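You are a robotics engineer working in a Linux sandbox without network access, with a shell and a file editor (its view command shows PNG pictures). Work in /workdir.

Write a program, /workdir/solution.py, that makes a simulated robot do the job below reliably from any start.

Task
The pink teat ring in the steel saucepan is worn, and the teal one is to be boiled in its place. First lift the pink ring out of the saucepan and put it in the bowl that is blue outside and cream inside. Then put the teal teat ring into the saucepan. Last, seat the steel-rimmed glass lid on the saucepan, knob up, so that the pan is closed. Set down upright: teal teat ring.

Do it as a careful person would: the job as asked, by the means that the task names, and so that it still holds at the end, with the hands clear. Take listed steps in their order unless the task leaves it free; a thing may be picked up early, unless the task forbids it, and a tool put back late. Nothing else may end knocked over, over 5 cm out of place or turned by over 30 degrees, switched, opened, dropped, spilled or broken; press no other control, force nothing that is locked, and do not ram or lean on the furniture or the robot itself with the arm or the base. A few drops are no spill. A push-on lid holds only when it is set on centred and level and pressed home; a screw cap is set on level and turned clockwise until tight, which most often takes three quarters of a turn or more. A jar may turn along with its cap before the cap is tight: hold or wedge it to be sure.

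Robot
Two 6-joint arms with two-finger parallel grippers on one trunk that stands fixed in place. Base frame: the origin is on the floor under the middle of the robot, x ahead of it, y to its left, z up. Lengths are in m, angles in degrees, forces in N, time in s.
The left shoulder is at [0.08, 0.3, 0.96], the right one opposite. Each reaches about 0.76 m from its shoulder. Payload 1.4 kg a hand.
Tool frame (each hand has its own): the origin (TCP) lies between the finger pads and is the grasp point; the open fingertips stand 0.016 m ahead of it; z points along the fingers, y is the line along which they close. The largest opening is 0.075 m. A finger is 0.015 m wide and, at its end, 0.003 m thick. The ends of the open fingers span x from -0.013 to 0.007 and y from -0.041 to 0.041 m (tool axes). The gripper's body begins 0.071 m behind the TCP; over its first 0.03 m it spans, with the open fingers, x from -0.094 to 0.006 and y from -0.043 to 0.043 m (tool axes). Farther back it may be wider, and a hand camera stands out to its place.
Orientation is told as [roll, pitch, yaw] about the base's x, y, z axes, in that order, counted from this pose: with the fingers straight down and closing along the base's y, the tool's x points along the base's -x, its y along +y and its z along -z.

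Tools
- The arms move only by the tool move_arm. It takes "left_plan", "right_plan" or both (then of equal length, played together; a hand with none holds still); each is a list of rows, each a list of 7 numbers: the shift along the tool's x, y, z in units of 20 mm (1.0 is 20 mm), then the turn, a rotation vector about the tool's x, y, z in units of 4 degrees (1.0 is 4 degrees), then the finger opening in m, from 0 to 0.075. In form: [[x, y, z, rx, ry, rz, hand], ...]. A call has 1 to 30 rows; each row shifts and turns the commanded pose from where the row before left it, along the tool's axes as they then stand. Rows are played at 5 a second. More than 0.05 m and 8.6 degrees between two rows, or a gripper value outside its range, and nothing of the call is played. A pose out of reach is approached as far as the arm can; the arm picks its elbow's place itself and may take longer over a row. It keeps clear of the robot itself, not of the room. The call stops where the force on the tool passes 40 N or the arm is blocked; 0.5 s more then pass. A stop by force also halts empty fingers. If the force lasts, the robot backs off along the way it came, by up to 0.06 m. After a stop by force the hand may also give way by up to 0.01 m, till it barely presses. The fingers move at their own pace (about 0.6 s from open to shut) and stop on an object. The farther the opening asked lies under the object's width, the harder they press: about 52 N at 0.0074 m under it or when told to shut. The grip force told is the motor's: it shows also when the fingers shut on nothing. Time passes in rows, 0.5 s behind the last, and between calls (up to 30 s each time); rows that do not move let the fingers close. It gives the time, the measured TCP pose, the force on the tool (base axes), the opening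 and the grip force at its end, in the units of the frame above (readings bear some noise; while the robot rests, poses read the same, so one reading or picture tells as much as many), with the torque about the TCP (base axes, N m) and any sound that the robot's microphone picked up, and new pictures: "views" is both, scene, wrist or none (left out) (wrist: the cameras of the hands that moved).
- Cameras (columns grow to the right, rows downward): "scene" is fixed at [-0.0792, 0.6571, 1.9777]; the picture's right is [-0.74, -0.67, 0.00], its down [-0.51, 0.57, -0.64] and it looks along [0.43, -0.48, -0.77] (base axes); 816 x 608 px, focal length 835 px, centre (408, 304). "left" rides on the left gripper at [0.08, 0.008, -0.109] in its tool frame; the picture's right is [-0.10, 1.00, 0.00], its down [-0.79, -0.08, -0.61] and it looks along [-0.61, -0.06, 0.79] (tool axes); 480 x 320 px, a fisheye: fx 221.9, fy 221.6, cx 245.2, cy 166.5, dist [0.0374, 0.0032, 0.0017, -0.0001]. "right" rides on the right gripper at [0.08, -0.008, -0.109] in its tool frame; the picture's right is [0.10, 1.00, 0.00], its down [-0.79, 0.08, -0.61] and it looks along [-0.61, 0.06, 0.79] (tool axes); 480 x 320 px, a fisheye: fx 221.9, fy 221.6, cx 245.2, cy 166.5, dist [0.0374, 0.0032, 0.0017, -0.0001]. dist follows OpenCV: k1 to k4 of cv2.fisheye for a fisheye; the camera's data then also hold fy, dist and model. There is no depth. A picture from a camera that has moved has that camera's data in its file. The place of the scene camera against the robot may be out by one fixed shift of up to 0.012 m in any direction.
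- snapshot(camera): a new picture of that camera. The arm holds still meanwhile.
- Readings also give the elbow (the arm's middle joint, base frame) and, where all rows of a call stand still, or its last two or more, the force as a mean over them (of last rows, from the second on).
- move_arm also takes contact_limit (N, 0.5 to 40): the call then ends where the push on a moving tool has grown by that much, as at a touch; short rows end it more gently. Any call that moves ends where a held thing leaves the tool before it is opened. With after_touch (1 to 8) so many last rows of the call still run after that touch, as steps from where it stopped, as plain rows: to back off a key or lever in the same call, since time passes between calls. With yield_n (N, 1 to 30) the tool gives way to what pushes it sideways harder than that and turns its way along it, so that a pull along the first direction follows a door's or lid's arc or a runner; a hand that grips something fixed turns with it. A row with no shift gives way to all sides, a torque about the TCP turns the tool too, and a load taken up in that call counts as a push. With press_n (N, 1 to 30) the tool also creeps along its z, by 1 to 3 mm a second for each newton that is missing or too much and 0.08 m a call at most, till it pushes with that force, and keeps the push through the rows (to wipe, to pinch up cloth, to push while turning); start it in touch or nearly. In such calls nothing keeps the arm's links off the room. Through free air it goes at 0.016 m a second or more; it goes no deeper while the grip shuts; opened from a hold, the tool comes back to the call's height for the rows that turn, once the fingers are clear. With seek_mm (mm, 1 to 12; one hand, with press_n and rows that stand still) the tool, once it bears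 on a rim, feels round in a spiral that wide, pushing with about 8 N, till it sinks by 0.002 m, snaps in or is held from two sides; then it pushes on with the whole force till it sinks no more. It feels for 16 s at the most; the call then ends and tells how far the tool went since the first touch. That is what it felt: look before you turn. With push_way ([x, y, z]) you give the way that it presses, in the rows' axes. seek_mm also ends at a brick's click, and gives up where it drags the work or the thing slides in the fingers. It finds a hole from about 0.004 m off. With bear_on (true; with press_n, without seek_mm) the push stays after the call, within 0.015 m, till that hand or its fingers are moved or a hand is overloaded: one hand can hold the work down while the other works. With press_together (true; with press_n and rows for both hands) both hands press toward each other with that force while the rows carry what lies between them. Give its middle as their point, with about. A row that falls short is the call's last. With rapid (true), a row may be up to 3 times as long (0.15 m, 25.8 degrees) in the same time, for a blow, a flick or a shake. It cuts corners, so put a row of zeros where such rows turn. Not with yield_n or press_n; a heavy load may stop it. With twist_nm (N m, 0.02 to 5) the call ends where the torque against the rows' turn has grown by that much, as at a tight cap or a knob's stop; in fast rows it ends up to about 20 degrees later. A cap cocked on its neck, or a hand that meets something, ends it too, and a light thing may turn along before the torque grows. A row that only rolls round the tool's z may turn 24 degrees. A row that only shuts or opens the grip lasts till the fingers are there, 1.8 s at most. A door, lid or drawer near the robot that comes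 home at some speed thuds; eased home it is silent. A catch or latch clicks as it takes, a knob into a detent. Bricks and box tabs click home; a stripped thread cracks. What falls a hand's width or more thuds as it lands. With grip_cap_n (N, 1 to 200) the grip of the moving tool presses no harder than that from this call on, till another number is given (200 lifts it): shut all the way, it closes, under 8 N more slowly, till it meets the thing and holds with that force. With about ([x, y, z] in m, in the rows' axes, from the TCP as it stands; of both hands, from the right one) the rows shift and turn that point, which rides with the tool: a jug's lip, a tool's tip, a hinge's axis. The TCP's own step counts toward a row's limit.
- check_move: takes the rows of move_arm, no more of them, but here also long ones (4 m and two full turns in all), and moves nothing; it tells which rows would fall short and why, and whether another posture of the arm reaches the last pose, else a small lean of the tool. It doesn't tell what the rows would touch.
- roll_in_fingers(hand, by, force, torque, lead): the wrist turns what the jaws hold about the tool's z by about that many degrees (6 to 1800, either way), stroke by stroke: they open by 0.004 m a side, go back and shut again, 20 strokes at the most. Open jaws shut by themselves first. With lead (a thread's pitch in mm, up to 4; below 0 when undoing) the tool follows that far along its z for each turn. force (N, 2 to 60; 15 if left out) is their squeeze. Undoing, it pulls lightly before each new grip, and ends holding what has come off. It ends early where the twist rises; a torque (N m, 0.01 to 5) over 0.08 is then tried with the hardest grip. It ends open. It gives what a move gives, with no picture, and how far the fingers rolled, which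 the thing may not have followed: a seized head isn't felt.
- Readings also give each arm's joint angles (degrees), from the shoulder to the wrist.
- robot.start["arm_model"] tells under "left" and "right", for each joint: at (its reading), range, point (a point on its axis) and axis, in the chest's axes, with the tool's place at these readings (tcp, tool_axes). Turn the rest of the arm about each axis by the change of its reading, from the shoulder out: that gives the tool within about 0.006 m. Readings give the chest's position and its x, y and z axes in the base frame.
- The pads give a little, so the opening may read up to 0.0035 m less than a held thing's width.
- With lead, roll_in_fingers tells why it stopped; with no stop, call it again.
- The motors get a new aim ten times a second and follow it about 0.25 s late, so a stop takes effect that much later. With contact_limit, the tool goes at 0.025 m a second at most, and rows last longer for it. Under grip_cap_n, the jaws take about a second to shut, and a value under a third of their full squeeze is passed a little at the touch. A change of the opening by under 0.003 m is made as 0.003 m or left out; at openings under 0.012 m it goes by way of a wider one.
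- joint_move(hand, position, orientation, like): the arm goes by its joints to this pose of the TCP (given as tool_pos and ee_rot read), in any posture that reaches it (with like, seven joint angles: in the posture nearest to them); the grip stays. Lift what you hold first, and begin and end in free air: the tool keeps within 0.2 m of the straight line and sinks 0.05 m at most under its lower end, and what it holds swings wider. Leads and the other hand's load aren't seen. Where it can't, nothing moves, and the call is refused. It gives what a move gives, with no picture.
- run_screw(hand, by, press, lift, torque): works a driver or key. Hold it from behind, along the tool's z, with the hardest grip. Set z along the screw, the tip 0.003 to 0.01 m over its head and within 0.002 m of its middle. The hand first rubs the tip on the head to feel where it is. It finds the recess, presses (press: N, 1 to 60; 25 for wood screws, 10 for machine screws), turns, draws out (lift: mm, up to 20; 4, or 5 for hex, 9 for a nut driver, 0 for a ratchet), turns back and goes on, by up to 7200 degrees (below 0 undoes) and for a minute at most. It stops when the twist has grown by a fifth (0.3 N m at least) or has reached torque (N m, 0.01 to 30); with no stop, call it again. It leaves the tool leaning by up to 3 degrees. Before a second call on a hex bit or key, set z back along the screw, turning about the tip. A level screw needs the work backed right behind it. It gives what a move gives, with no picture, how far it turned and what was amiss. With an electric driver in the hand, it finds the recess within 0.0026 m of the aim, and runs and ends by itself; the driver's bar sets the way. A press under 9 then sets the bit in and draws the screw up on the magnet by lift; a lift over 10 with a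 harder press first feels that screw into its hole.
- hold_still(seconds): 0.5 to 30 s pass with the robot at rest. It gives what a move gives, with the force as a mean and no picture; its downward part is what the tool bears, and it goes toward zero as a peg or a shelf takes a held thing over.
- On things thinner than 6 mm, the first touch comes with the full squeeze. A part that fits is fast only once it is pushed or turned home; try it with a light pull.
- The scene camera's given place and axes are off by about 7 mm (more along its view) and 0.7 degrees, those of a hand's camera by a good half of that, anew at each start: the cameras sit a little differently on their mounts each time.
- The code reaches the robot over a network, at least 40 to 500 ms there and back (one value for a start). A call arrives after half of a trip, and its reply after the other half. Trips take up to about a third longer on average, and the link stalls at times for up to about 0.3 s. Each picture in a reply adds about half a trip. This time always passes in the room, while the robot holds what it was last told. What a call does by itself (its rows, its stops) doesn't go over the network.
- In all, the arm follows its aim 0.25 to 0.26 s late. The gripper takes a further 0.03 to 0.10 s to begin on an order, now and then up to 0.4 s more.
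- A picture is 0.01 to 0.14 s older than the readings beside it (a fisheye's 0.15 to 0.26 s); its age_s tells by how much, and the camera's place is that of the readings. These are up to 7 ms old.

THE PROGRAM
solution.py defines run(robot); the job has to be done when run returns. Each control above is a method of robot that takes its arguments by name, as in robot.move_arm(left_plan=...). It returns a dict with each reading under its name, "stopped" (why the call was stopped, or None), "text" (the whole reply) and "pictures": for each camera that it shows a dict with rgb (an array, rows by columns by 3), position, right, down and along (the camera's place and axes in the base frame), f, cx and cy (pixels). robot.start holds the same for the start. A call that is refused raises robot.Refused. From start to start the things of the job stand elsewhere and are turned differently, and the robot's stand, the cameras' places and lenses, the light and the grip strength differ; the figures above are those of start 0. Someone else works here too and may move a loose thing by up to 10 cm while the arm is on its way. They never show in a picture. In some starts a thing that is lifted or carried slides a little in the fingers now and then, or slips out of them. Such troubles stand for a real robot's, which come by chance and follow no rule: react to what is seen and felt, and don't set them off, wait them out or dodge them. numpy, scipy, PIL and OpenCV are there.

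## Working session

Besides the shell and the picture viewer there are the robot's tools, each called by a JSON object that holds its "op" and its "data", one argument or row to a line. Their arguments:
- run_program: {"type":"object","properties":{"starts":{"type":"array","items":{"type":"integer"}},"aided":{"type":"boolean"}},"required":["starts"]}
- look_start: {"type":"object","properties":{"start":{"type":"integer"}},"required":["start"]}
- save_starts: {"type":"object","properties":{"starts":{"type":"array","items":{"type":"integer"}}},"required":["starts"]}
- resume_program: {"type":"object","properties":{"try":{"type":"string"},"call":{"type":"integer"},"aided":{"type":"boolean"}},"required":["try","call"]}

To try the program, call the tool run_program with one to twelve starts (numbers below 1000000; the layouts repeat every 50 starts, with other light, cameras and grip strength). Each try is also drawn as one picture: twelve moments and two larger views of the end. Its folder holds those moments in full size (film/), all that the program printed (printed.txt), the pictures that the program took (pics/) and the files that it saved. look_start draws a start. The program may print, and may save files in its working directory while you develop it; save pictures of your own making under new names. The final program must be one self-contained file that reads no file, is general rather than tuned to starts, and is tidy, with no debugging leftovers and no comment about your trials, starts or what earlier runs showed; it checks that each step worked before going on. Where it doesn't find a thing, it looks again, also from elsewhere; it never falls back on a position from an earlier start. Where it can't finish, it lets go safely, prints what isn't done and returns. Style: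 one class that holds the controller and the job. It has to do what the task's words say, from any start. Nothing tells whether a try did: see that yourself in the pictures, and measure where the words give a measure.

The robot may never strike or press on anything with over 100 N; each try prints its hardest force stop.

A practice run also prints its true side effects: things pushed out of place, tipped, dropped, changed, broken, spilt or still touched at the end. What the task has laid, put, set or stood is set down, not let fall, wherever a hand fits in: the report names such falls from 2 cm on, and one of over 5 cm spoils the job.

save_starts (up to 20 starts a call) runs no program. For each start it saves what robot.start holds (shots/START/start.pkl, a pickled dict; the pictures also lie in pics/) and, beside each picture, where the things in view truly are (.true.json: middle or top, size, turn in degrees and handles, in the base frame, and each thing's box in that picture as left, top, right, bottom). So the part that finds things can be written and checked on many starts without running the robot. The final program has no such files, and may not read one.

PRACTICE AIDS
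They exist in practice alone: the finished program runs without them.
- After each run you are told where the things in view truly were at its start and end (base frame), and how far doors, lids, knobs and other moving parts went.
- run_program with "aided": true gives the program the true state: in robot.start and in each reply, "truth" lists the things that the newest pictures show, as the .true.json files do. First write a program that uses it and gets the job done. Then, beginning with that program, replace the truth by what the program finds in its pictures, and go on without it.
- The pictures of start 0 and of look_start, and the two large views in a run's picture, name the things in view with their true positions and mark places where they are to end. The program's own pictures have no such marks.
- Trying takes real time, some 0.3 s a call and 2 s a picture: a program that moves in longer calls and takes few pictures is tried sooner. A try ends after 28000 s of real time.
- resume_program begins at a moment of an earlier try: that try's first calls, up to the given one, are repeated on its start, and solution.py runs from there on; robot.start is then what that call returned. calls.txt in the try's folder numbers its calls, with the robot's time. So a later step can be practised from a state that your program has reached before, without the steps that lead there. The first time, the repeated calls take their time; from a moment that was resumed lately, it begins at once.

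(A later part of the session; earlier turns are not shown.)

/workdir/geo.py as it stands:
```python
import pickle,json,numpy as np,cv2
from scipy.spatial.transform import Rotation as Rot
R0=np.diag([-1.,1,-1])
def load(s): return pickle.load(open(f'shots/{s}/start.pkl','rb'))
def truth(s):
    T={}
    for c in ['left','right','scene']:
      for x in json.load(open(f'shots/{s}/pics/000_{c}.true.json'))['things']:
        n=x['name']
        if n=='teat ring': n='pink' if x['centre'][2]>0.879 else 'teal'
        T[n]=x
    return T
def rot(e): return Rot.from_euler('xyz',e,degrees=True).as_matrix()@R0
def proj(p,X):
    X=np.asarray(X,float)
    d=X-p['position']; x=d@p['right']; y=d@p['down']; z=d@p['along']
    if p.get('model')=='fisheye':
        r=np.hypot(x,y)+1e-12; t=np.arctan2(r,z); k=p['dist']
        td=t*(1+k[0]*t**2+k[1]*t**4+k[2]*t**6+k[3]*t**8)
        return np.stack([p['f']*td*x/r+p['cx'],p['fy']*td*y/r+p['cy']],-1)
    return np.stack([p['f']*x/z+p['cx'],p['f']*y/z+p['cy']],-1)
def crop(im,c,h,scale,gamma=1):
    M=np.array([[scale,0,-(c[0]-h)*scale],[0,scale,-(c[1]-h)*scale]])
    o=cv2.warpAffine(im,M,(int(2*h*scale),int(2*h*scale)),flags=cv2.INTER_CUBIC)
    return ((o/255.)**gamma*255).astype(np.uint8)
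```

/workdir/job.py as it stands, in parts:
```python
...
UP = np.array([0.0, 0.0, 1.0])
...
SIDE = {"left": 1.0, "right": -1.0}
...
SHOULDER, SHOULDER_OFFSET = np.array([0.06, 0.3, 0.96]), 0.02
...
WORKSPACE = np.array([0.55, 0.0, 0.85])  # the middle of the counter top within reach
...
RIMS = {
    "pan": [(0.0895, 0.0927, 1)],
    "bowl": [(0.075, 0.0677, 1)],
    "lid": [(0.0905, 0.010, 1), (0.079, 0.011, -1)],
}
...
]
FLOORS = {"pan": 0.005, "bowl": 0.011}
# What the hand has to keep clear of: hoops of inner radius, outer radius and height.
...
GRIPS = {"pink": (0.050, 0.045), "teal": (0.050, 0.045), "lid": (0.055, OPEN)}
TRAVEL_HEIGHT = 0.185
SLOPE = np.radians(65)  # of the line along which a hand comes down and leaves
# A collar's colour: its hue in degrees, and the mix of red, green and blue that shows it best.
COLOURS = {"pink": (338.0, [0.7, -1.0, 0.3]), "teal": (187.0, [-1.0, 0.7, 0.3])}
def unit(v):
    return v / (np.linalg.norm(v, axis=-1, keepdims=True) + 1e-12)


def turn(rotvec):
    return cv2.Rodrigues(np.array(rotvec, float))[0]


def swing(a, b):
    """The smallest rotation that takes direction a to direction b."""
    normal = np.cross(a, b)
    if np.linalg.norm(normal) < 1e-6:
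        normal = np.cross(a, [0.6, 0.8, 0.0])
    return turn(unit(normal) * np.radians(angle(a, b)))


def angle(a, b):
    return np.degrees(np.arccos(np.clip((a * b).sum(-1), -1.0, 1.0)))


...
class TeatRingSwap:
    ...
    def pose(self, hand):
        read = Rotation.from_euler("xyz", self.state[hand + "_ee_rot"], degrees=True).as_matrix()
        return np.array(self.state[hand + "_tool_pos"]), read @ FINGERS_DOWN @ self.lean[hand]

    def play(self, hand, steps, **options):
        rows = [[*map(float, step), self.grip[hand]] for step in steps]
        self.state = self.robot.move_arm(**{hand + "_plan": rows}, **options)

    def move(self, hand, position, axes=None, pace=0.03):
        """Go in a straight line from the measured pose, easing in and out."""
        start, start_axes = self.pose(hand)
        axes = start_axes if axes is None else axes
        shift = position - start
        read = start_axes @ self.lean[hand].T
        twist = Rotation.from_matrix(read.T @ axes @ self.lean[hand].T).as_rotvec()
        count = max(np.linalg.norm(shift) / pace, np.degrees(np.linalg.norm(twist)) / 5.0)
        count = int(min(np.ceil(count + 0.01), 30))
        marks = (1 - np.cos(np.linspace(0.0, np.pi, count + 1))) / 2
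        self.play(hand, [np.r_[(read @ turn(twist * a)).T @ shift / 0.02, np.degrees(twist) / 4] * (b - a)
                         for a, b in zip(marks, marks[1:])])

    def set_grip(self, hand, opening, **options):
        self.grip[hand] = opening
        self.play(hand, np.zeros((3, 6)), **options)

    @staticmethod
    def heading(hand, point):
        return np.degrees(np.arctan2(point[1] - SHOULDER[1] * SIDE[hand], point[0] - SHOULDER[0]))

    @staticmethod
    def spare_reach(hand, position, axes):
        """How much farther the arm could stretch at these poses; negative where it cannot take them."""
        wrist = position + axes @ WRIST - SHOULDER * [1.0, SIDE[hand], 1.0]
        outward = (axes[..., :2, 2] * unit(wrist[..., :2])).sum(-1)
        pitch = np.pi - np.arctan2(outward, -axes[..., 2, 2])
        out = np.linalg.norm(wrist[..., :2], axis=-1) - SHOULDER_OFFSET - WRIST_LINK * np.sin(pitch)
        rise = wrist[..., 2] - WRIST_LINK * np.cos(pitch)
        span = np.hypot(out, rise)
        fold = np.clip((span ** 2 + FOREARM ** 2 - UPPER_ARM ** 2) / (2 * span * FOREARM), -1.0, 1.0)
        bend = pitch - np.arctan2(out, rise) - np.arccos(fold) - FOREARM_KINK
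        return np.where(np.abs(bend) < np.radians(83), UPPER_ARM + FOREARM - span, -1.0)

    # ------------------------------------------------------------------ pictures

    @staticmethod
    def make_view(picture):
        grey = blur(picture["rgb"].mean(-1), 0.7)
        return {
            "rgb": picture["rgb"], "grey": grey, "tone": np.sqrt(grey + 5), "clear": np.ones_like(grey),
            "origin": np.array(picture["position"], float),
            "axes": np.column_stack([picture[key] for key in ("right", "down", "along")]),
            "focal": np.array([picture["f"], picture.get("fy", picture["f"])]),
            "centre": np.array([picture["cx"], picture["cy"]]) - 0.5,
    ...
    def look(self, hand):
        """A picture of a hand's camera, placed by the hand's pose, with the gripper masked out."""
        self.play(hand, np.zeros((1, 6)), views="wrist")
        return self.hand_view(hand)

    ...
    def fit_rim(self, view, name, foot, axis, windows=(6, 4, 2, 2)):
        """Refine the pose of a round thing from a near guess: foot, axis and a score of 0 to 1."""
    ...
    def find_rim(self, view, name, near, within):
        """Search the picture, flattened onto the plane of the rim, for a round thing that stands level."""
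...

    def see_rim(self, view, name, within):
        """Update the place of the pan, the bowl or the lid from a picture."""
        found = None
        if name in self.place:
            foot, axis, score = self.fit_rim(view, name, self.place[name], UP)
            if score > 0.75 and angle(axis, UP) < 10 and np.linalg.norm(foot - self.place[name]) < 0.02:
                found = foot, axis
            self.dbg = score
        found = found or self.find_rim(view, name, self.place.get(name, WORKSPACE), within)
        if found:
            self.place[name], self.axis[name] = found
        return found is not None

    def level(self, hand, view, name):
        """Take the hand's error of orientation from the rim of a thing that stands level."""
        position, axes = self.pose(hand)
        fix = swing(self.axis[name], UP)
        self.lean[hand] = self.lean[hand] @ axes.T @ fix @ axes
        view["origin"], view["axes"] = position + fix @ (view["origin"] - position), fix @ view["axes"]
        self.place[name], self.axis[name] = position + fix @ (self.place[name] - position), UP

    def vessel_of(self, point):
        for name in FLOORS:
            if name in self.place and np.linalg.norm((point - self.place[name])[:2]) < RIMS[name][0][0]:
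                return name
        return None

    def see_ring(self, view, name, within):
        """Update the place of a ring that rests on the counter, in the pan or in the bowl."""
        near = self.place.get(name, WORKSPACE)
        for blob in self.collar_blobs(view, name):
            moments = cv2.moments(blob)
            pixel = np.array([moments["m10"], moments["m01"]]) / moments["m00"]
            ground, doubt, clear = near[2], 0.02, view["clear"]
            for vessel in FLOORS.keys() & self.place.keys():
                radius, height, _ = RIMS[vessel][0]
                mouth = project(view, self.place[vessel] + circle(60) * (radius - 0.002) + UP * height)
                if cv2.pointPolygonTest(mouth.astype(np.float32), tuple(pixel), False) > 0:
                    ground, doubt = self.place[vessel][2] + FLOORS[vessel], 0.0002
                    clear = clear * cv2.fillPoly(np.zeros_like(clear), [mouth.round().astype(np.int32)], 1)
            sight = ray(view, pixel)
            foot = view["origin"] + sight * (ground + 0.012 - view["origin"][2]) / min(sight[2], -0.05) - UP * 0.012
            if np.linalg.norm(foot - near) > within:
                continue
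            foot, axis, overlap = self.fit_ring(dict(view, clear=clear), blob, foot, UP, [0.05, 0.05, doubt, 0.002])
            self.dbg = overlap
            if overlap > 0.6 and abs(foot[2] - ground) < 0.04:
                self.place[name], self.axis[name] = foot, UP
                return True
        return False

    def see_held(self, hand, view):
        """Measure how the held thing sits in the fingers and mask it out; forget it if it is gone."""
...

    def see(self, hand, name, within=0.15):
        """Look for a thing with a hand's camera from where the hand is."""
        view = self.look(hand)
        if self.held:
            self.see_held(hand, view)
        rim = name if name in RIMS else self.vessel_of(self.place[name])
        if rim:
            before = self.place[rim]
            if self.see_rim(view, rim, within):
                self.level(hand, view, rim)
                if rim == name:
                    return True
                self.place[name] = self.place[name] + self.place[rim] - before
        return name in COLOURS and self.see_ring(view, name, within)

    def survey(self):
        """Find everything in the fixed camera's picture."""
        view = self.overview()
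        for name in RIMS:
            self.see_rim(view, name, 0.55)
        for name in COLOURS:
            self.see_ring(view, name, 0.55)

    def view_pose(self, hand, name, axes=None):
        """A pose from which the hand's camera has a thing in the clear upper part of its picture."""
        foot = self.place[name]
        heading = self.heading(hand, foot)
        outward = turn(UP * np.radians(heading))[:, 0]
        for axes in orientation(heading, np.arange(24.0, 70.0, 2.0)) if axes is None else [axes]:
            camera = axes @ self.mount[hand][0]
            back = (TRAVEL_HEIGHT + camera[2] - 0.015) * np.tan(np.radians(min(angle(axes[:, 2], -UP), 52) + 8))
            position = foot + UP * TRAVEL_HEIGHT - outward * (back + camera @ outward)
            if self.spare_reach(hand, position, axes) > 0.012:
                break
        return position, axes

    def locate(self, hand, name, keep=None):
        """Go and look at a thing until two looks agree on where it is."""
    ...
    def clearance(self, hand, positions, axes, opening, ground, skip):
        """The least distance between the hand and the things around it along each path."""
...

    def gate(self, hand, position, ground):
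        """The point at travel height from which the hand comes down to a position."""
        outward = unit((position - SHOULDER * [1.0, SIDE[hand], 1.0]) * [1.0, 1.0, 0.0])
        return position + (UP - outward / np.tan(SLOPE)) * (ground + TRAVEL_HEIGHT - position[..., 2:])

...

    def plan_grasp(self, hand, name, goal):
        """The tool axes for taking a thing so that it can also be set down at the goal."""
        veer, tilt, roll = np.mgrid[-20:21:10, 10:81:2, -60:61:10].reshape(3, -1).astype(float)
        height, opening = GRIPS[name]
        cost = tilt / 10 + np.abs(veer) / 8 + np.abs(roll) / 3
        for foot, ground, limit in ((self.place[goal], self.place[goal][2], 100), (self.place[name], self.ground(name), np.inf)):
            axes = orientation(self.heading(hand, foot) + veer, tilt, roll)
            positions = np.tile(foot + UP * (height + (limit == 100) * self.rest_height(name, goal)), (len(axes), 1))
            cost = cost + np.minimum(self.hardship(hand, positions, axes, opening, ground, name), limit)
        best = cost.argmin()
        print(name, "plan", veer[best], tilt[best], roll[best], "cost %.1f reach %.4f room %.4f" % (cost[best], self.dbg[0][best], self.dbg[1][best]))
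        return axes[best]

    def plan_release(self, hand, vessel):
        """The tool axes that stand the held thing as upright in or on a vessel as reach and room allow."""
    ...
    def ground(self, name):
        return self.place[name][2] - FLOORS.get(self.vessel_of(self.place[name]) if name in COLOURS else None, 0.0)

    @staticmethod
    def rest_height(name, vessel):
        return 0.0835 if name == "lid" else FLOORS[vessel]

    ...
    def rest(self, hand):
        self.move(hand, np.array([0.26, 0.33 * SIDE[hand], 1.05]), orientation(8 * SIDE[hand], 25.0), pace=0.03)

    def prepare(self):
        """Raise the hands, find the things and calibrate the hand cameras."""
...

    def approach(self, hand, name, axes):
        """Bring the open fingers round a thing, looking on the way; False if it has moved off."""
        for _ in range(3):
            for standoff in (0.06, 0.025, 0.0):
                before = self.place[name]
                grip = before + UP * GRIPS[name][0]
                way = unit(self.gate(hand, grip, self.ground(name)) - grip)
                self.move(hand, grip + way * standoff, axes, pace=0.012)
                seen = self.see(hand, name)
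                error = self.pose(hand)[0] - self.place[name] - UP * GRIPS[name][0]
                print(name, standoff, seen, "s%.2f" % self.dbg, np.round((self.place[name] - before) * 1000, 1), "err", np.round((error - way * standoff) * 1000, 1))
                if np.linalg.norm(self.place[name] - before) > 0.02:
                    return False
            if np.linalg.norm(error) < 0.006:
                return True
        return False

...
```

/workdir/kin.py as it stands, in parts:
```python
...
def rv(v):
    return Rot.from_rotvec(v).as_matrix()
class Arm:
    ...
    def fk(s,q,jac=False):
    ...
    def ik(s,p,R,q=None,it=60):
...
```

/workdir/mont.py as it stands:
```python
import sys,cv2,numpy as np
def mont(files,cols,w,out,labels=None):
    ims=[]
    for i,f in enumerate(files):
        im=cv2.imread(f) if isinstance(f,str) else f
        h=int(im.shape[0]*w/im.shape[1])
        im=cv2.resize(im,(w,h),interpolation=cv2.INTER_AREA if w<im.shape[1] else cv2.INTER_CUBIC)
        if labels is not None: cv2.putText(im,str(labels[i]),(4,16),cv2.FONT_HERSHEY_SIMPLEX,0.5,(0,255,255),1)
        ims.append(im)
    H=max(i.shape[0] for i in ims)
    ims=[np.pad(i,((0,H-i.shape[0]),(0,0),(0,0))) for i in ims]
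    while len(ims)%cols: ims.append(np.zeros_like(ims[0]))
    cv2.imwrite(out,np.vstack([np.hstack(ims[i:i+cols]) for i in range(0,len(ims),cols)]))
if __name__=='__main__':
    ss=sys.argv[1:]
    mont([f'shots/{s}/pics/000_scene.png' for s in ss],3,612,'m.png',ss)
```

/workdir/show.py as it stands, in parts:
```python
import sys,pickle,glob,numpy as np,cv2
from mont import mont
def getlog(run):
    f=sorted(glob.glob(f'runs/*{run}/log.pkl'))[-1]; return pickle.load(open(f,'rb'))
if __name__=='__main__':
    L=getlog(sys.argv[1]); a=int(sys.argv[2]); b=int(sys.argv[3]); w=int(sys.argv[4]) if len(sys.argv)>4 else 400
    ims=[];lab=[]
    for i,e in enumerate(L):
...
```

```bash
cd /workdir && cat $(ls -d runs/* | tail -1)/out.txt
```

```text
locate pink True s0.91 [ 13.2  -7.5 -19.7]
locate pink True s0.91 [ 0.1 -3.9 -4.8]
locate pink True s0.92 [3.1 2.1 8.8]
locate pink True s0.91 [-0.   0.1 -0. ]
pink plan 0.0 28.0 0.0 cost 2.8 reach 0.0159 room 0.0244
pink 0.06 True s0.92 [-0.7 -0.5 -1.6] err [ 1.4 -2.4 11.8]
pink 0.025 True s0.83 [-1.5 -0.   0.3] err [ 0.5 -2.3 -0.7]
pink 0.0 False s0.40 [0. 0. 0.] err [2.6 1.2 2.7]
  held [-3.8 -2.9  5.9] [0.7 0.6] s0.96 0.0197
pink release 0.0 28.0 0.0 cost 0.0 reach 0.1242 room 0.0292 off 0.2
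  held [-5.5 -0.9  6.3] [-1.2  0.4] s0.95 0.0197
locate bowl True s0.98 [ 12.8   7.3 -12.3]
  held [-5.6 -0.9  6.3] [-2.1  0.6] s0.95 0.0197
locate bowl True s0.98 [-0.2 -0.5 -0.1]
pink release 0.0 26.0 0.0 cost 0.0 reach 0.1178 room 0.0294 off 1.1
  held [-4.  -0.9  5.4] [ 0.  -0.2] s0.95 0.0197
put None True s0.96 [0.5 0.6 0.2] err [-0.4  0.   8.7]
  held [-1.9 -0.4  4. ] [ 1.5 -0.1] s0.95 0.0197
put 0.06 True s0.93 [ 0.   1.5 -0.3] err [-1.6 -0.5 -0.9]
  held [-2.3 -0.7  4.2] [ 0.1 -0.6] s0.95 0.0197
put 0.02 True s0.91 [-0.5  1.3  0.2] err [ 0.8  0.3 -1.8]
  held [-1.7 -1.   4.3] [ 0.8 -0.7] s0.94 0.0197
put -0.002 True s0.87 [ 0.  -0.4 -0.1] err [0.5 0.8 2.6]
locate pink True s0.88 [-0.  -1.1  0.5]
final [ 0.4  1.4 10.9]
locate teal True s0.90 [  9.3  -3.9 -16.6]
locate teal True s0.90 [ 0.6 -0.1 -0.6]
teal plan 0.0 34.0 0.0 cost 3.4 reach 0.0169 room 0.0506
teal 0.06 True s0.91 [ 1.  -2.4  2.2] err [-0.2  1.   4.1]
teal 0.025 True s0.85 [ 0.1 -0.8  0.4] err [-0.4  1.6  0.1]
teal 0.0 True s0.83 [ 0.5 -0.9 -0. ] err [-4.7  2.3 -7.8]
teal 0.06 True s0.87 [-0.5  1.8  0.6] err [  4.3  -5.1 -13.6]
teal 0.025 True s0.88 [ 0.4  1.9 -1.2] err [-0.4 -4.1 17.9]
teal 0.0 True s0.84 [ 0.7 -0.4  0.6] err [-1.5 -0.2  0.6]
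  held [ 0.2 -0.3 -2.6] [ 5.1 -1. ] s0.95 0.0101
teal release 0.0 38.0 0.0 cost 0.0 reach 0.0777 room 0.0185 off 0.9
  held [ 1.5 -1.5 -3.1] [ 0.4 -2. ] s0.94 0.0101
locate pan True s1.00 [-4.6  7.1  3.7]
  held [ 1.8 -1.6 -3.2] [ 0.  -0.8] s0.94 0.0101
locate pan True s1.00 [ 0.  -0.  -0.1]
teal release 0.0 38.0 0.0 cost 0.0 reach 0.0812 room 0.0186 off 1.4
  held [ 0.1 -0.9 -2.3] [-2.   0.3] s0.95 0.0099
put None True s0.99 [ 1.6  1.3 -0.7] err [-4.   0.1  4.1]
  held [ 5.3 -4.3 -5. ] [ 2.6 -0.3] s0.89 0.0099
put 0.06 True s0.93 [-0.6 -1.1  0.8] err [ 3.3 -1.8  3.3]
  held not seen
put 0.02 False s0.50 [0. 0. 0.] err [ 1.7 -0.   1.5]
  held not seen
put -0.002 False s0.50 [0. 0. 0.] err [1.3 0.2 2.4]
locate teal True s0.80 [-1.3  4.7 -0.2]
locate teal True s0.80 [ 0.1 -0.2  0.2]
final [0.4 4.8 4.9]
locate lid True s0.86 [15.3  3.5 -7.1]
locate lid True s0.84 [ 0.   0.2 -0.1]
lid plan 0.0 30.0 0.0 cost 3.0 reach 0.1284 room 0.0562
lid 0.06 True s0.72 [-19.4 -88.9   0.1] err [20.7 90.1  4.1]
locate lid True s0.92 [-2.6 -0.3  0.1]
lid plan 0.0 30.0 0.0 cost 3.0 reach 0.1413 room 0.0562
lid 0.06 True s0.70 [ 0.1  1.2 -0.5] err [-2.   0.1  5. ]
lid 0.025 True s0.70 [ 1.3 -0.5  1.2] err [-0.9  0.3 -0.5]
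lid 0.0 True s0.70 [ 0.1 -0.2  0.2] err [-1.5  0.9 -4.2]
  held [-0.4  0.2  4.5] [ 1.2 -0. ] s0.77 0.0398
lid release 0.0 28.0 0.0 cost 0.7 reach 0.0124 room 0.0592 off 0.4
  held [ 0.1 -0.   4.4] [-0.6 -1. ] s0.66 0.0398
locate pan True s0.90 [-0.5  0.4  0.2]
lid release 0.0 28.0 0.0 cost 0.4 reach 0.0127 room 0.0593 off 0.4
  held [0.4 0.  4.4] [ 0.9 -0.8] s0.63 0.0398
put None True s0.88 [0.  1.1 0.3] err [-2.   0.8 -1.6]
  held [ 0.3 -0.1  4.6] [-0.4 -0.1] s0.66 0.0398
put 0.035 True s0.87 [ 1.1 -0.5  0.1] err [ 2.  -2.6 -2.3]
  held [0.2 0.1 4.7] [ 0.5 -0.4] s0.64 0.0398
put 0.018 True s0.51 [-8.   9.1 -8.5] err [-0.1 -1.2 -5.7]
  held [0.3 0.1 4.9] [ 5.3 -2.7] s0.60 0.0398
put -0.003 False s0.50 [0. 0. 0.] err [ 7.3 -6.2 18.3]
locate lid True s0.82 [ 6.7 -6.   7.7]
locate lid True s0.82 [-0.  -0.1  0.1]
final [ 6.7 -6.1 91.2]
```

```bash
cd /workdir && python show.py start49 62 120 400
```

```text
(no output)
```

View /workdir/m1.png

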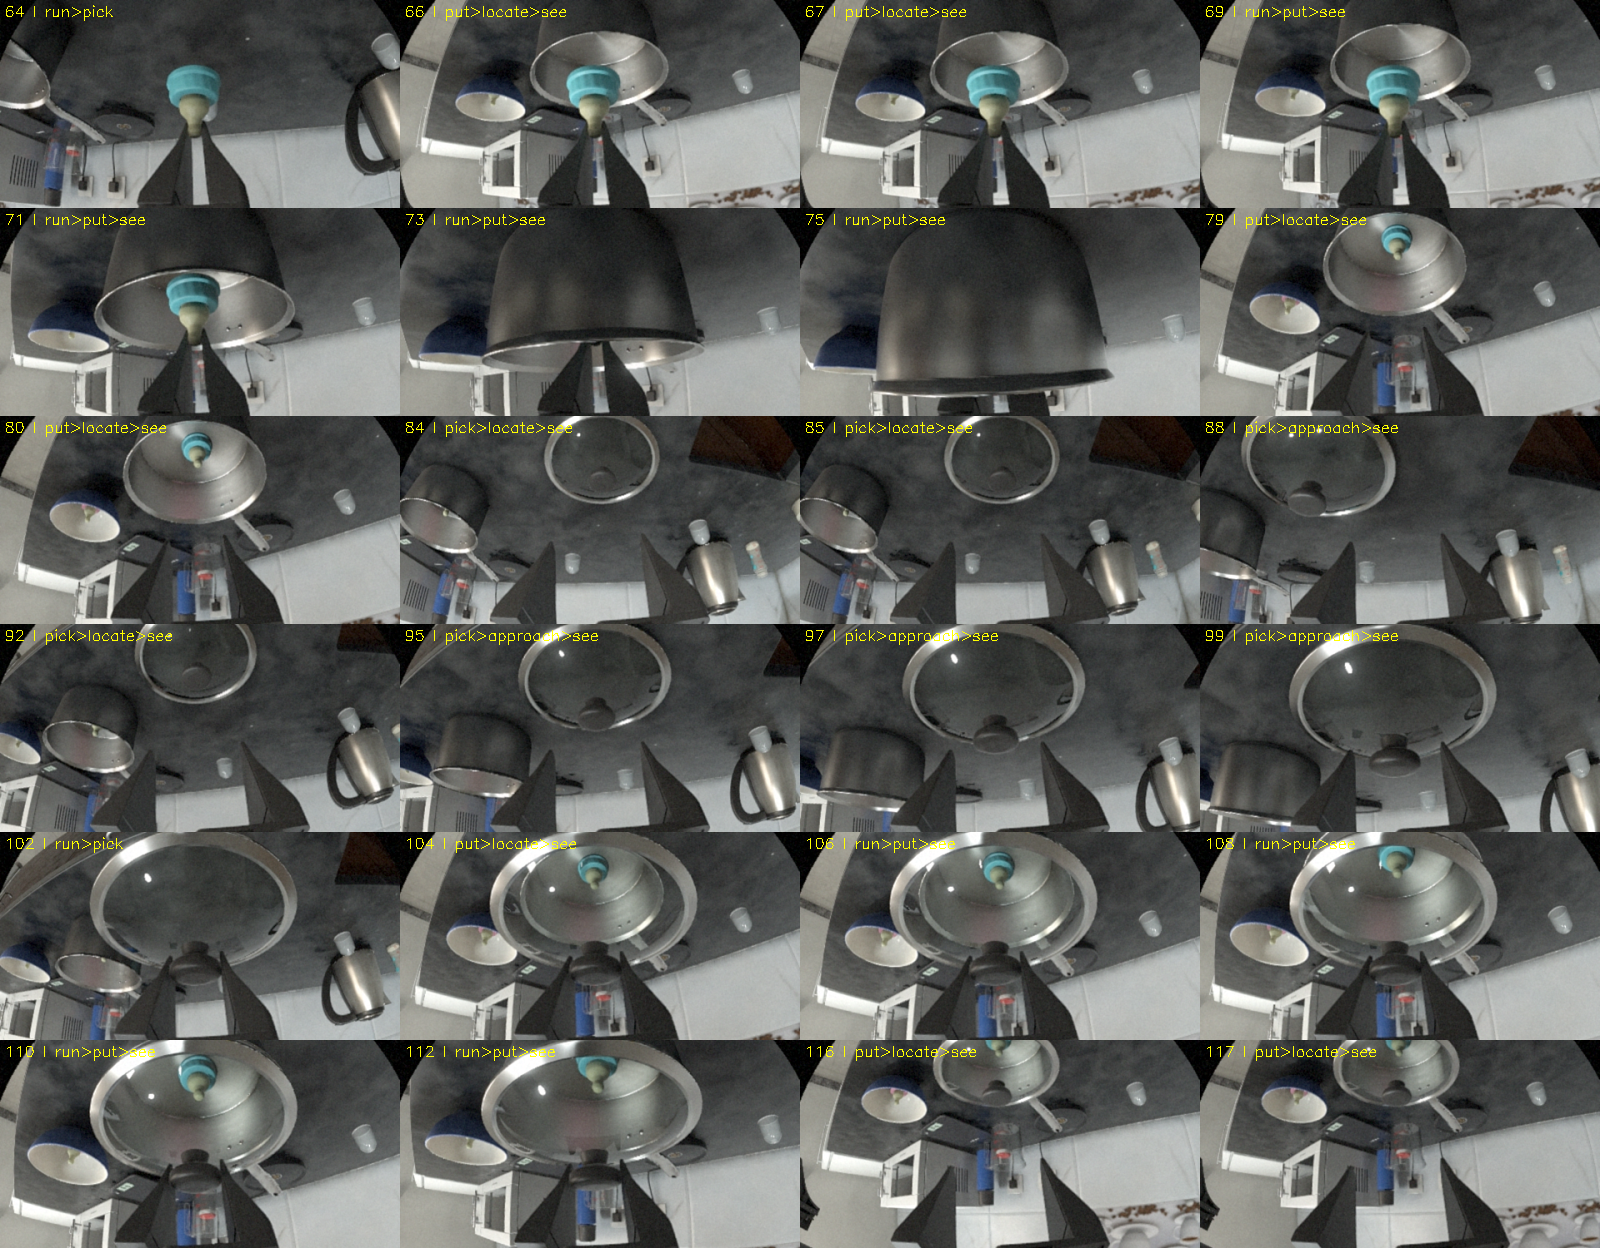

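```bash
cd /workdir && cat > lag.py <<'E'
import sys,numpy as np
from show import getlog
from kin import *
from geo import rot
np.set_printoptions(precision=2,suppress=True,linewidth=150)
def lags(L,h):
    arm=Arm(L[0],h); q0=np.radians(L[0][h+'_joint angles'])[J]
    p=np.array(L[0][h+'_tool_pos']);R=rot(L[0][h+'_ee_rot']); prev=q0; out=[]
    for i,e in enumerate(L):
        if e['call']!='move_arm' or h+'_plan' not in e['args']: continue
        rows=np.array(e['args'][h+'_plan'])
        for r in rows: p=p+R@r[:3]*.02; R=R@rv(np.radians(r[3:6]*4))
        q=np.radians(e[h+'_joint angles'])[J]; qc,err=arm.ik(p,R,q)
        pf,Rf=arm.fk(q)
        out.append((i,np.abs(rows[:,:6]).sum()>0,np.degrees(q-prev),np.degrees(q-qc),(pf-e[h+'_tool_pos'])*1000,np.degrees(q))); prev=q
    return out
if __name__=='__main__':
    L=getlog(sys.argv[1]); h=sys.argv[2]
    for i,m,dq,e,d,q in lags(L,h):
        if int(sys.argv[3])<=i<=int(sys.argv[4]): print(i,'M' if m else ' ',' '.join('%6.1f'%v for v in dq),'|',' '.join('%5.2f'%v for v in e),'|',np.round(d,1))
E
python lag.py start49 left 44 112
```

```text
45      0.0   -0.1    0.4    0.1    0.0    0.0 | -0.13  0.36 -0.19 -0.44 -0.08  0.07 | [ 0.2 -0.5  0.2]
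46 M   11.6   57.3  -56.9  -10.5    0.5    0.3 | -0.13 -0.66  0.53 -0.16  0.30  0.26 | [ 0.   0.3 -0.1]
47      0.0    0.0    0.0    0.0    0.0    0.0 | -0.13 -0.66  0.53 -0.16  0.30  0.26 | [ 0.   0.4 -0.2]
48      0.0    0.0    0.0    0.0    0.0    0.0 | -0.13 -0.66  0.53 -0.16  0.30  0.26 | [ 0.   0.4 -0.2]
49 M    0.2    7.5   -8.7    3.3   -0.1   -0.3 | -0.12 -0.73  0.74 -0.30  0.53  0.30 | [-0.2 -0.2 -0.2]
50 M    0.1    7.1    5.2  -12.4   -0.4    0.0 | -0.12 -0.34 -1.24  1.09  0.38  0.22 | [-0.2  0.1 -0.5]
51      0.0    0.0    0.0    0.0    0.0    0.0 | -0.12 -0.34 -1.24  1.09  0.38  0.22 | [-0.2  0.1 -0.4]
52 M    0.1    3.9    1.1   -5.2    0.0    0.0 | -0.16 -1.04  0.00  0.14  0.18 -0.06 | [-0.1 -0.7 -0.2]
53      0.0    0.0    0.0    0.0    0.0    0.0 | -0.16 -1.04  0.00  0.14  0.18 -0.06 | [-0.  -0.8 -0.2]
54 M    0.0    4.1   -1.2   -1.6    0.1    0.1 | -0.40 -1.22  1.60 -0.28 -0.05 -0.32 | [ 0.2 -0.2  0.2]
55      0.0    0.1   -0.1    0.0    0.0    0.0 | -0.40 -1.12  1.50 -0.28 -0.05 -0.32 | [ 0.4 -0.2  0.1]
56 M    0.5   -4.8   -2.2    7.5    0.1    0.2 | -0.16  1.77 -0.95  0.79 -0.26 -0.41 | [-0.1  0.1 -0.6]
57      0.0   -0.1   -0.2    0.0    0.0    0.0 | -0.16  1.67 -1.15  0.79 -0.26 -0.41 | [-0.1  0.   0.5]
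58 M   -0.2   -0.5    2.5   -4.8    0.1    0.1 |  0.11 -0.16 -0.86  0.72 -0.17 -0.17 | [ 0.1 -0.4 -0.1]
59      0.0    0.0    0.0    0.0    0.1    0.0 |  0.11 -0.16 -0.86  0.72 -0.07 -0.17 | [ 0.1 -0.1 -0.2]
60 M   -0.4    4.9   -0.5   -3.0   -0.1    0.0 |  0.17 -0.86  0.29  0.07  0.10  0.20 | [ 0.1  0.3 -0.4]
61      0.0    0.0    0.0    0.0    0.0    0.0 |  0.17 -0.86  0.29  0.07  0.10  0.20 | [ 0.1  0.3 -0.4]
62      0.0    0.3   -0.8   -0.4   -0.3   -0.1 |  0.17 -0.56 -0.51 -0.33 -0.20  0.10 | [ 0.  -0.7  0.6]
63 M    0.0  -12.0   -5.3   19.9    0.1   -0.1 |  0.11  0.95  0.50 -0.24 -0.13 -0.05 | [-0.4 -0.2  0.3]
64      0.0    0.0    0.0    0.0    0.0    0.0 |  0.11  0.95  0.50 -0.24 -0.13 -0.05 | [-0.4 -0.1  0.1]
65 M   27.9  -28.3   39.7  -16.7    0.6   -0.3 | -0.25  0.51 -0.41  1.10 -0.23 -0.02 | [-0.1  0.2 -0.2]
66      0.1    0.0    0.0    0.0    0.0    0.0 | -0.15  0.51 -0.41  1.10 -0.23 -0.02 | [-0.5 -0.4 -0.1]
67      0.0    0.0    0.0    0.0    0.0    0.0 | -0.15  0.51 -0.41  1.10 -0.23 -0.02 | [-0.4 -0.4 -0.1]
68 M   -0.3    0.2   -0.5   -0.9   -0.6    0.0 |  0.14 -0.77  0.58  0.73 -0.02 -0.13 | [-0.2 -0.1  0.1]
69      0.0    0.0    0.0    0.0    0.0    0.0 |  0.14 -0.77  0.58  0.73 -0.02 -0.13 | [-0.2 -0.1  0. ]
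70 M   -0.8   10.7    1.9  -11.4   -0.8    0.1 |  0.17 -0.78  0.31  0.27  0.22 -0.09 | [0.  0.  0.4]
71      0.0    0.1    0.0    0.0    0.0    0.0 |  0.17 -0.68  0.31  0.27  0.22 -0.09 | [ 0.  -0.1 -0.5]
72 M    0.4    1.1    7.0  -10.7    0.7    0.0 |  0.01 -0.56 -0.72  0.99 -0.19  0.20 | [-0.3 -0.4  0.3]
73     -0.1    0.1    0.3   -0.2    0.0   -0.1 | -0.09 -0.46 -0.42  0.79 -0.19  0.10 | [ 0.2 -0.2 -0.2]
74 M    0.0    2.8    0.4   -3.4    0.0    0.1 | -0.31 -0.62 -0.60  0.92 -0.54  0.45 | [-0.1 -0.  -0.3]
75      0.0    0.0    0.0    0.0    0.1    0.0 | -0.31 -0.62 -0.60  0.92 -0.44  0.45 | [ 0.1  0.1 -0.3]
76      0.0    0.0    0.0    0.0    0.1   -0.4 | -0.31 -0.62 -0.60  0.92 -0.34  0.05 | [ 0.3  0.2 -0.1]
77 M    0.2  -14.2   -5.9   21.5    0.1   -0.2 | -0.22  1.12  0.05 -0.07 -0.31 -0.24 | [-0.   0.1 -0. ]
78 M    0.1   21.2  -42.5   31.8    0.2    0.2 | -0.24 -0.36  0.53 -0.32 -0.25 -0.50 | [ 0.1 -0.1 -0.5]
79      0.0   -0.1   -0.2    0.0    0.0    0.1 | -0.24 -0.46  0.33 -0.32 -0.25 -0.40 | [-0.1 -0.2  0.6]
80      0.0    0.1    0.0    0.0    0.0    0.0 | -0.24 -0.36  0.33 -0.32 -0.25 -0.40 | [-0.  -0.3 -0.3]
81 M  -39.2  -61.3   66.1   -0.4    0.4    0.3 | -0.74  0.37 -0.43 -0.31 -0.26 -0.64 | [ 0.1 -0.1  0. ]
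82      0.3   -0.1    0.3    0.0    0.3    0.2 | -0.44  0.27 -0.13 -0.31  0.04 -0.44 | [-0.1 -0.5 -0.3]
83 M    2.4   34.8  -27.2   -6.5   -0.7    0.2 | -0.10 -0.63  0.52  0.07  0.09  0.14 | [-0.2  0.3  0.1]
84      0.1    0.1   -0.3    0.0    0.0    0.0 |  0.00 -0.53  0.22  0.07  0.09  0.14 | [0.  0.1 0.2]
85      0.0    0.0    0.0    0.0    0.0    0.0 |  0.00 -0.53  0.22  0.07  0.09  0.14 | [-0.1  0.1  0.2]
86 M   -0.1   -9.5   14.0  -10.0    0.4   -0.4 |  0.20  0.16 -0.39  0.63 -0.30  0.25 | [ 0.  -0.4  0. ]
87 M   -0.4    6.4    9.5  -17.4    0.3   -0.3 |  0.05 -0.50 -0.46  0.48 -0.29  0.05 | [0.3 0.  0.5]
88      0.0    0.0    0.0    0.0    0.0    0.0 |  0.05 -0.50 -0.46  0.48 -0.29  0.05 | [0.3 0.  0.6]
89 M    0.0   -6.0   -8.2   15.3    0.0    0.1 | -0.06  0.71 -0.02 -0.07 -0.35  0.05 | [-0.2 -0.5 -0.1]
90      0.0    0.0    0.0    0.0    0.1    0.0 | -0.06  0.71 -0.02 -0.07 -0.25  0.05 | [-0.3 -0.2 -0.1]
91 M   13.4    8.2  -13.7   10.7    0.3    0.3 |  0.06 -0.18 -0.37  0.12 -0.26  0.11 | [ 0.3  0.2 -0. ]
92      0.1    0.0    0.0    0.0    0.0    0.0 |  0.16 -0.18 -0.37  0.12 -0.26  0.11 | [ 0.2 -0.4 -0.1]
93 M   -0.2  -12.8   16.7   -8.5    0.0   -0.2 |  0.09  0.77 -0.80  0.37 -0.16 -0.02 | [ 0.2 -0.2 -0. ]
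94 M   -0.1    5.5   10.6  -17.5    0.0    0.0 |  0.06 -0.44 -0.46  0.61  0.00 -0.04 | [ 0.2 -0.4 -0.1]
95     -0.1    0.0    0.0    0.0    0.0    0.0 | -0.04 -0.44 -0.46  0.61  0.00 -0.04 | [0.3 0.2 0. ]
96 M   -0.1    4.9    3.2   -8.5   -0.3    0.0 |  0.07 -0.82 -0.10  0.25  0.13  0.07 | [-0.   0.2  0.1]
97      0.0    0.0    0.0    0.0   -0.1    0.0 |  0.07 -0.82 -0.10  0.25  0.03  0.07 | [ 0.  -0.3  0.1]
98 M   -0.1    4.8    0.0   -3.4    0.0    0.0 |  0.00 -0.64  0.33  0.11  0.15  0.15 | [ 0.1  0.1 -0.2]
99      0.0    0.2    0.0   -0.1    0.0    0.0 |  0.00 -0.44  0.33  0.01  0.15  0.15 | [-0.1 -0.1 -0.3]
100      0.0    0.0    0.0    0.0   -0.1    0.0 |  0.00 -0.44  0.33  0.01  0.05  0.15 | [-0.1  0.1 -0.3]
101 M    0.0  -14.9  -12.4   30.4    0.0    0.0 | -0.12  1.07  1.18  0.74 -0.01  0.04 | [-0.1  0.2  0.4]
102      0.0    0.0    0.0    0.0    0.0    0.0 | -0.12  1.07  1.18  0.74 -0.01  0.04 | [-0.2  0.2  0.4]
103 M   24.5   40.3  -58.8   16.6    1.2   -0.3 | -0.21  0.30  0.79  1.30 -0.15  0.15 | [-0.  -0.3  0.2]
104      0.0    0.2   -0.4    0.2    0.0    0.1 | -0.21  0.50  0.39  1.50 -0.15  0.25 | [-0.1 -0.3  0.1]
105 M   -0.1    3.7   -3.2    0.1   -1.5    0.0 | -0.06  1.03 -0.17  2.60  0.02 -0.05 | [-0.3 -0.5 -0.5]
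106      0.0    0.0    0.0    0.0    0.1    0.0 | -0.06  1.03 -0.17  2.60  0.12 -0.05 | [-0.1 -0.3 -0.7]
107 M   -0.1    7.5   -9.3    0.0   -0.1    0.1 |  0.11  0.44  1.54  0.92  0.36 -0.11 | [0.3 0.  0.4]
108      0.0    0.1    0.0    0.0    0.0    0.0 |  0.11  0.54  1.54  0.92  0.36 -0.11 | [ 0.4 -0.1 -0.1]
109 M   -0.1   -2.6    9.2   -5.5   -0.3    0.0 |  0.30  2.04 -0.36  2.13  0.48 -0.22 | [-0.1 -0.1  0.6]
110      0.0    0.0    0.2    0.0    0.0    0.0 |  0.30  2.04 -0.16  2.13  0.48 -0.22 | [-0.  -0.2 -0.1]
111 M   -1.4  -17.1   33.9  -28.4   -3.0    0.3 |  0.25  0.63 -0.95  0.69  0.07 -0.16 | [ 0.2  0.2 -0.2]
112      0.0    0.0    0.0    0.0    0.0    0.0 |  0.25  0.63 -0.95  0.69  0.07 -0.16 | [ 0.2  0.2 -0. ]
```

```bash
cd /workdir && python - <<'E'
s=open('job.py').read()
def cut(s,a,b,new):
    i=s.index(a); j=s.index(b,i) if b else len(s); return s[:i]+new+s[j:]
s=s.replace('FLOORS = {"pan": 0.005, "bowl": 0.011}','FLOORS = {"pan": 0.005, "bowl": 0.008}\nLID_SEAT = 0.086  # of the seated lid\'s foot over the pan\'s')
s=s.replace('0.0835 if','LID_SEAT if')
s=s.replace("SLOPE = np.radians(65)  # of the line along which a hand comes down and leaves\n","""# The way down to a thing, as heights and how far back the hand is there. It ends in a forward
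# sweep, so that no joint turns round in its play on the last stretch.
DESCENT = ([0.0, 0.015, 0.05, 0.14], [0.0, 0.015, 0.03, 0.055])
""")
s=cut(s,'        count = int(min(np.ceil','    def set_grip','''        marks = (1 - np.cos(np.linspace(0.0, np.pi, int(count) + 2))) / 2
        steps = [np.r_[(read @ turn(twist * a)).T @ shift / 0.02, np.degrees(twist) / 4] * (b - a)
                 for a, b in zip(marks, marks[1:])]
        for first in range(0, len(steps), 30):
            self.play(hand, steps[first:first + 30])
            if self.state["stopped"]:
                return False
        return True

''')
s=cut(s,'    def see_rim','    def level','''    def see_rim(self, view, name, within):
        """Update the place of the pan, the bowl or the lid from a picture."""
        found = None
        if name in self.place:
            foot, axis, score = self.fit_rim(view, name, self.place[name], UP)
            if score > 0.65 and angle(axis, UP) < 8 and np.linalg.norm(foot - self.place[name]) < 0.015:
                found = foot, axis
            self.dbg = score
        if not found and within:
            found = self.find_rim(view, name, self.place.get(name, WORKSPACE), within)
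        if found:
            self.place[name], self.axis[name] = found
        return found is not None

''')
s=s.replace('if overlap > 0.6 and','if overlap > 0.68 and')
s=cut(s,'    def see(self','    def survey','''    def see(self, hand, name, within=0.15):
        """Look for a thing with a hand's camera from where the hand is."""
        view = self.look(hand)
        if self.held:
            self.see_held(hand, view)
        rim = name if name in RIMS else self.vessel_of(self.place[name])
        if rim:
            before = self.place[rim]
            if self.see_rim(view, rim, within):
                if rim != "lid" or not self.vessel_of(self.place[rim]):
                    self.level(hand, view, rim)
                if rim == name:
                    return True
                self.place[name] = self.place[name] + self.place[rim] - before
        return name in COLOURS and self.see_ring(view, name, within + 0.01)

''')
s=cut(s,'            camera = axes @ self.mount[hand][0]','            if self.spare_reach(hand, position','''            camera = axes @ self.mount[hand][0]
            rise = TRAVEL_HEIGHT + camera[2] - height
            back = radius + rise * np.tan(np.radians(min(angle(axes[:, 2], -UP), 55) + 2))
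            position = np.r_[foot[:2], ground + TRAVEL_HEIGHT] - outward * (back + camera @ outward)
''')
s=s.replace('''        foot = self.place[name]
        heading = self.heading(hand, foot)
''','''        foot, ground = self.place[name], self.ground(name)
        radius, height, _ = RIMS[name][0] if name in RIMS else (0.03, 0.0, 1)
        height += foot[2] - ground
        heading = self.heading(hand, foot)
''')
s=cut(s,'    def gate(','    def plan_grasp','''    @staticmethod
    def above(hand, position, height):
        """The point at a height on the way down to a position."""
        outward = unit((position - SHOULDER * [1.0, SIDE[hand], 1.0]) * [1.0, 1.0, 0.0])
        return position + UP * height - outward * np.interp(height, *DESCENT)

    def gate(self, hand, position, ground):
        return self.above(hand, position, np.maximum(ground + TRAVEL_HEIGHT - position[..., 2:], 0.0))

    def hardship(self, hand, positions, axes, opening, ground, skip, reserve=0.016):
        """A cost for coming down to each pose: it grows as reach or room runs out."""
        heights = (ground + TRAVEL_HEIGHT - positions[:, None, 2:]) * np.array([0.0, 0.12, 0.35, 0.6, 1.0])[:, None]
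        path = self.above(hand, positions[:, None], heights)
        reach = self.spare_reach(hand, path, axes[:, None]).min(1)
        room = self.clearance(hand, path, axes, opening, ground, skip)
        cost = (np.maximum(reserve - reach, 0) / 0.0025) ** 2 + (np.maximum(0.018 - room, 0) / 0.002) ** 2
        self.dbg = reach, room
        return cost + 1000 * (reach < 0.002) + 1000 * (room < 0.001)

''')
s=s.replace("self.hardship(hand, positions, axes, opening, ground, name), limit)","self.hardship(hand, positions, axes, opening, ground, name, 0.035 if name == 'lid' else 0.016), limit)")
s=s.replace('''        return self.place[name][2] - FLOORS.get(self.vessel_of(self.place[name]) if name in COLOURS else None, 0.0)
''','''        """The height of the counter under a thing."""
        vessel = None if name in FLOORS else self.vessel_of(self.place[name])
        return self.place[name][2] - (self.rest_height(name, vessel) if vessel else 0.0)
''')
s=cut(s,'    def approach(',None,'''    def approach(self, hand, name):
        """Bring the open fingers round a thing, looking on the way; False if that went amiss."""
        for height in (0.05, 0.018, 0.003, 0.0, 0.0):
            before = self.place[name]
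            if not self.move(hand, self.above(hand, before + UP * GRIPS[name][0], height), pace=0.012):
                return False
            seen = self.see(hand, name, 0.15 if height > 0.03 else 0.0)
            error = self.pose(hand)[0] - self.place[name] - UP * GRIPS[name][0]
            print(name, height, seen, "s%.2f" % self.dbg, np.round((self.place[name] - before) * 1000, 1), "err", np.round((error - self.above(hand, before, height) + before) * 1000, 1))
            if np.linalg.norm(self.place[name] - before) > 0.02 or not (seen or self.vessel_of(before)):
                return False
            if height < 0.01 and error[2] < 0.003:
                break
        return np.linalg.norm(error[:2]) < 0.007 and -0.011 < error[2] < 0.007

    def lift(self, hand, ground):
        position = self.pose(hand)[0]
        self.move(hand, self.gate(hand, position, ground), pace=0.015)

    def pick(self, hand, name, goal):
        axes = self.plan_grasp(hand, name, goal)
        ground = self.ground(name)
        self.move(hand, self.gate(hand, self.place[name] + UP * GRIPS[name][0], ground), axes)
        if self.approach(hand, name):
            self.set_grip(hand, 0.0, grip_cap_n=40 if name == "lid" else 15)
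            position, axes = self.pose(hand)
            self.held = name, axes.T @ (self.place[name] - position), axes.T @ self.axis[name]
        self.lift(hand, ground)
        if self.held:
            self.see_held(hand, self.look(hand))
        return self.held is not None

    def lower(self, hand, vessel):
        """Carry the held thing down until it rests in or on a vessel; False if that went amiss."""
        name = self.held[0]
        axes = self.plan_release(hand, vessel)
        for height in (0.2, 0.035, 0.014, -0.003, -0.003) if name == "lid" else (0.2, 0.06, 0.018, -0.002, -0.002):
            _, foot, axis = self.held
            if height < 0.03:
                axes = self.pose(hand)[1]
            elif angle(axes @ axis, UP) < 6:
                axes = swing(axes @ axis, UP) @ axes
            before = self.place[vessel]
            dip = 0.023 * np.linalg.norm((axes @ axis)[:2])
            end = before + UP * (self.rest_height(name, vessel) + dip) - axes @ foot
            if height > 0.1:
                target = self.gate(hand, end, before[2])
            else:
                target = end + UP * height if name == "lid" else self.above(hand, end, height)
            if not self.move(hand, target, axes, pace=0.03 if height > 0.1 else 0.01):
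                return False
            seen = height > 0.03 and self.see(hand, vessel)
            print("put", height, seen, "s%.2f" % (self.dbg if seen else 0), np.round((self.place[vessel] - before) * 1000, 1), "err", np.round((self.pose(hand)[0] - target) * 1000, 1))
            if not self.held or np.linalg.norm(self.place[vessel] - before) > 0.015 or (height > 0.1 and not seen):
                return False
            if height < 0 and self.pose(hand)[0][2] < end[2] + 0.001:
                break
        return True

    def put(self, hand, vessel):
        name = self.held[0]
        for _ in range(4):
            self.locate(hand, vessel, self.plan_release(hand, vessel))
            if self.held and self.lower(hand, vessel):
                break
            self.lift(hand, self.place[vessel][2])
            if not self.held:
                return
        self.held = None
        self.set_grip(hand, GRIPS[name][1])
        self.lift(hand, self.place[vessel][2])
        self.place[name] = self.place[vessel] + UP * self.rest_height(name, vessel)

    def is_placed(self, name, vessel):
        offset = self.place[name] - self.place[vessel] - UP * self.rest_height(name, vessel)
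        print("check", name, np.round(offset * 1000, 1), "%.1f" % angle(self.axis[name], UP))
        if name == "lid":
            return np.linalg.norm(offset) < 0.01 and angle(self.axis[name], UP) < 3
        return self.vessel_of(self.place[name]) == vessel

    def transfer(self, hand, name, vessel):
        for _ in range(6):
            self.set_grip(hand, GRIPS[name][1])
            self.locate(hand, name)
            if self.is_placed(name, vessel):
                return
            if self.pick(hand, name, vessel):
                self.put(hand, vessel)
        raise RuntimeError("failed")

    def run(self):
        self.prepare()
        self.transfer("right", "pink", "bowl")
        self.rest("right")
        self.transfer("left", "teal", "pan")
        self.transfer("left", "lid", "pan")
        self.rest("left")
''')
open('job.py','w').write(s)
E
cat > summ.py <<'E'
import glob,sys,os,re,pickle,numpy as np
n=sys.argv[1] if len(sys.argv)>1 else sorted(os.listdir('runs'))[-1][:3]
for d in sorted(glob.glob(f'runs/{n}_*'),key=lambda x:int(x.split('start')[1])):
    t=open(d+'/out.txt').read().split('\n'); print('==',d[5:])
    for l in t:
        if re.search(r' plan |check (pink|teal|lid) \[ *-?\d+\.\d* +-?\d+\.\d* |STOP|Error|not seen|locate \w+ False',l) and not re.search(r'check .*\d{3}\.',l): print('  ',l[:150])
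E
```

```text
(no output)
```

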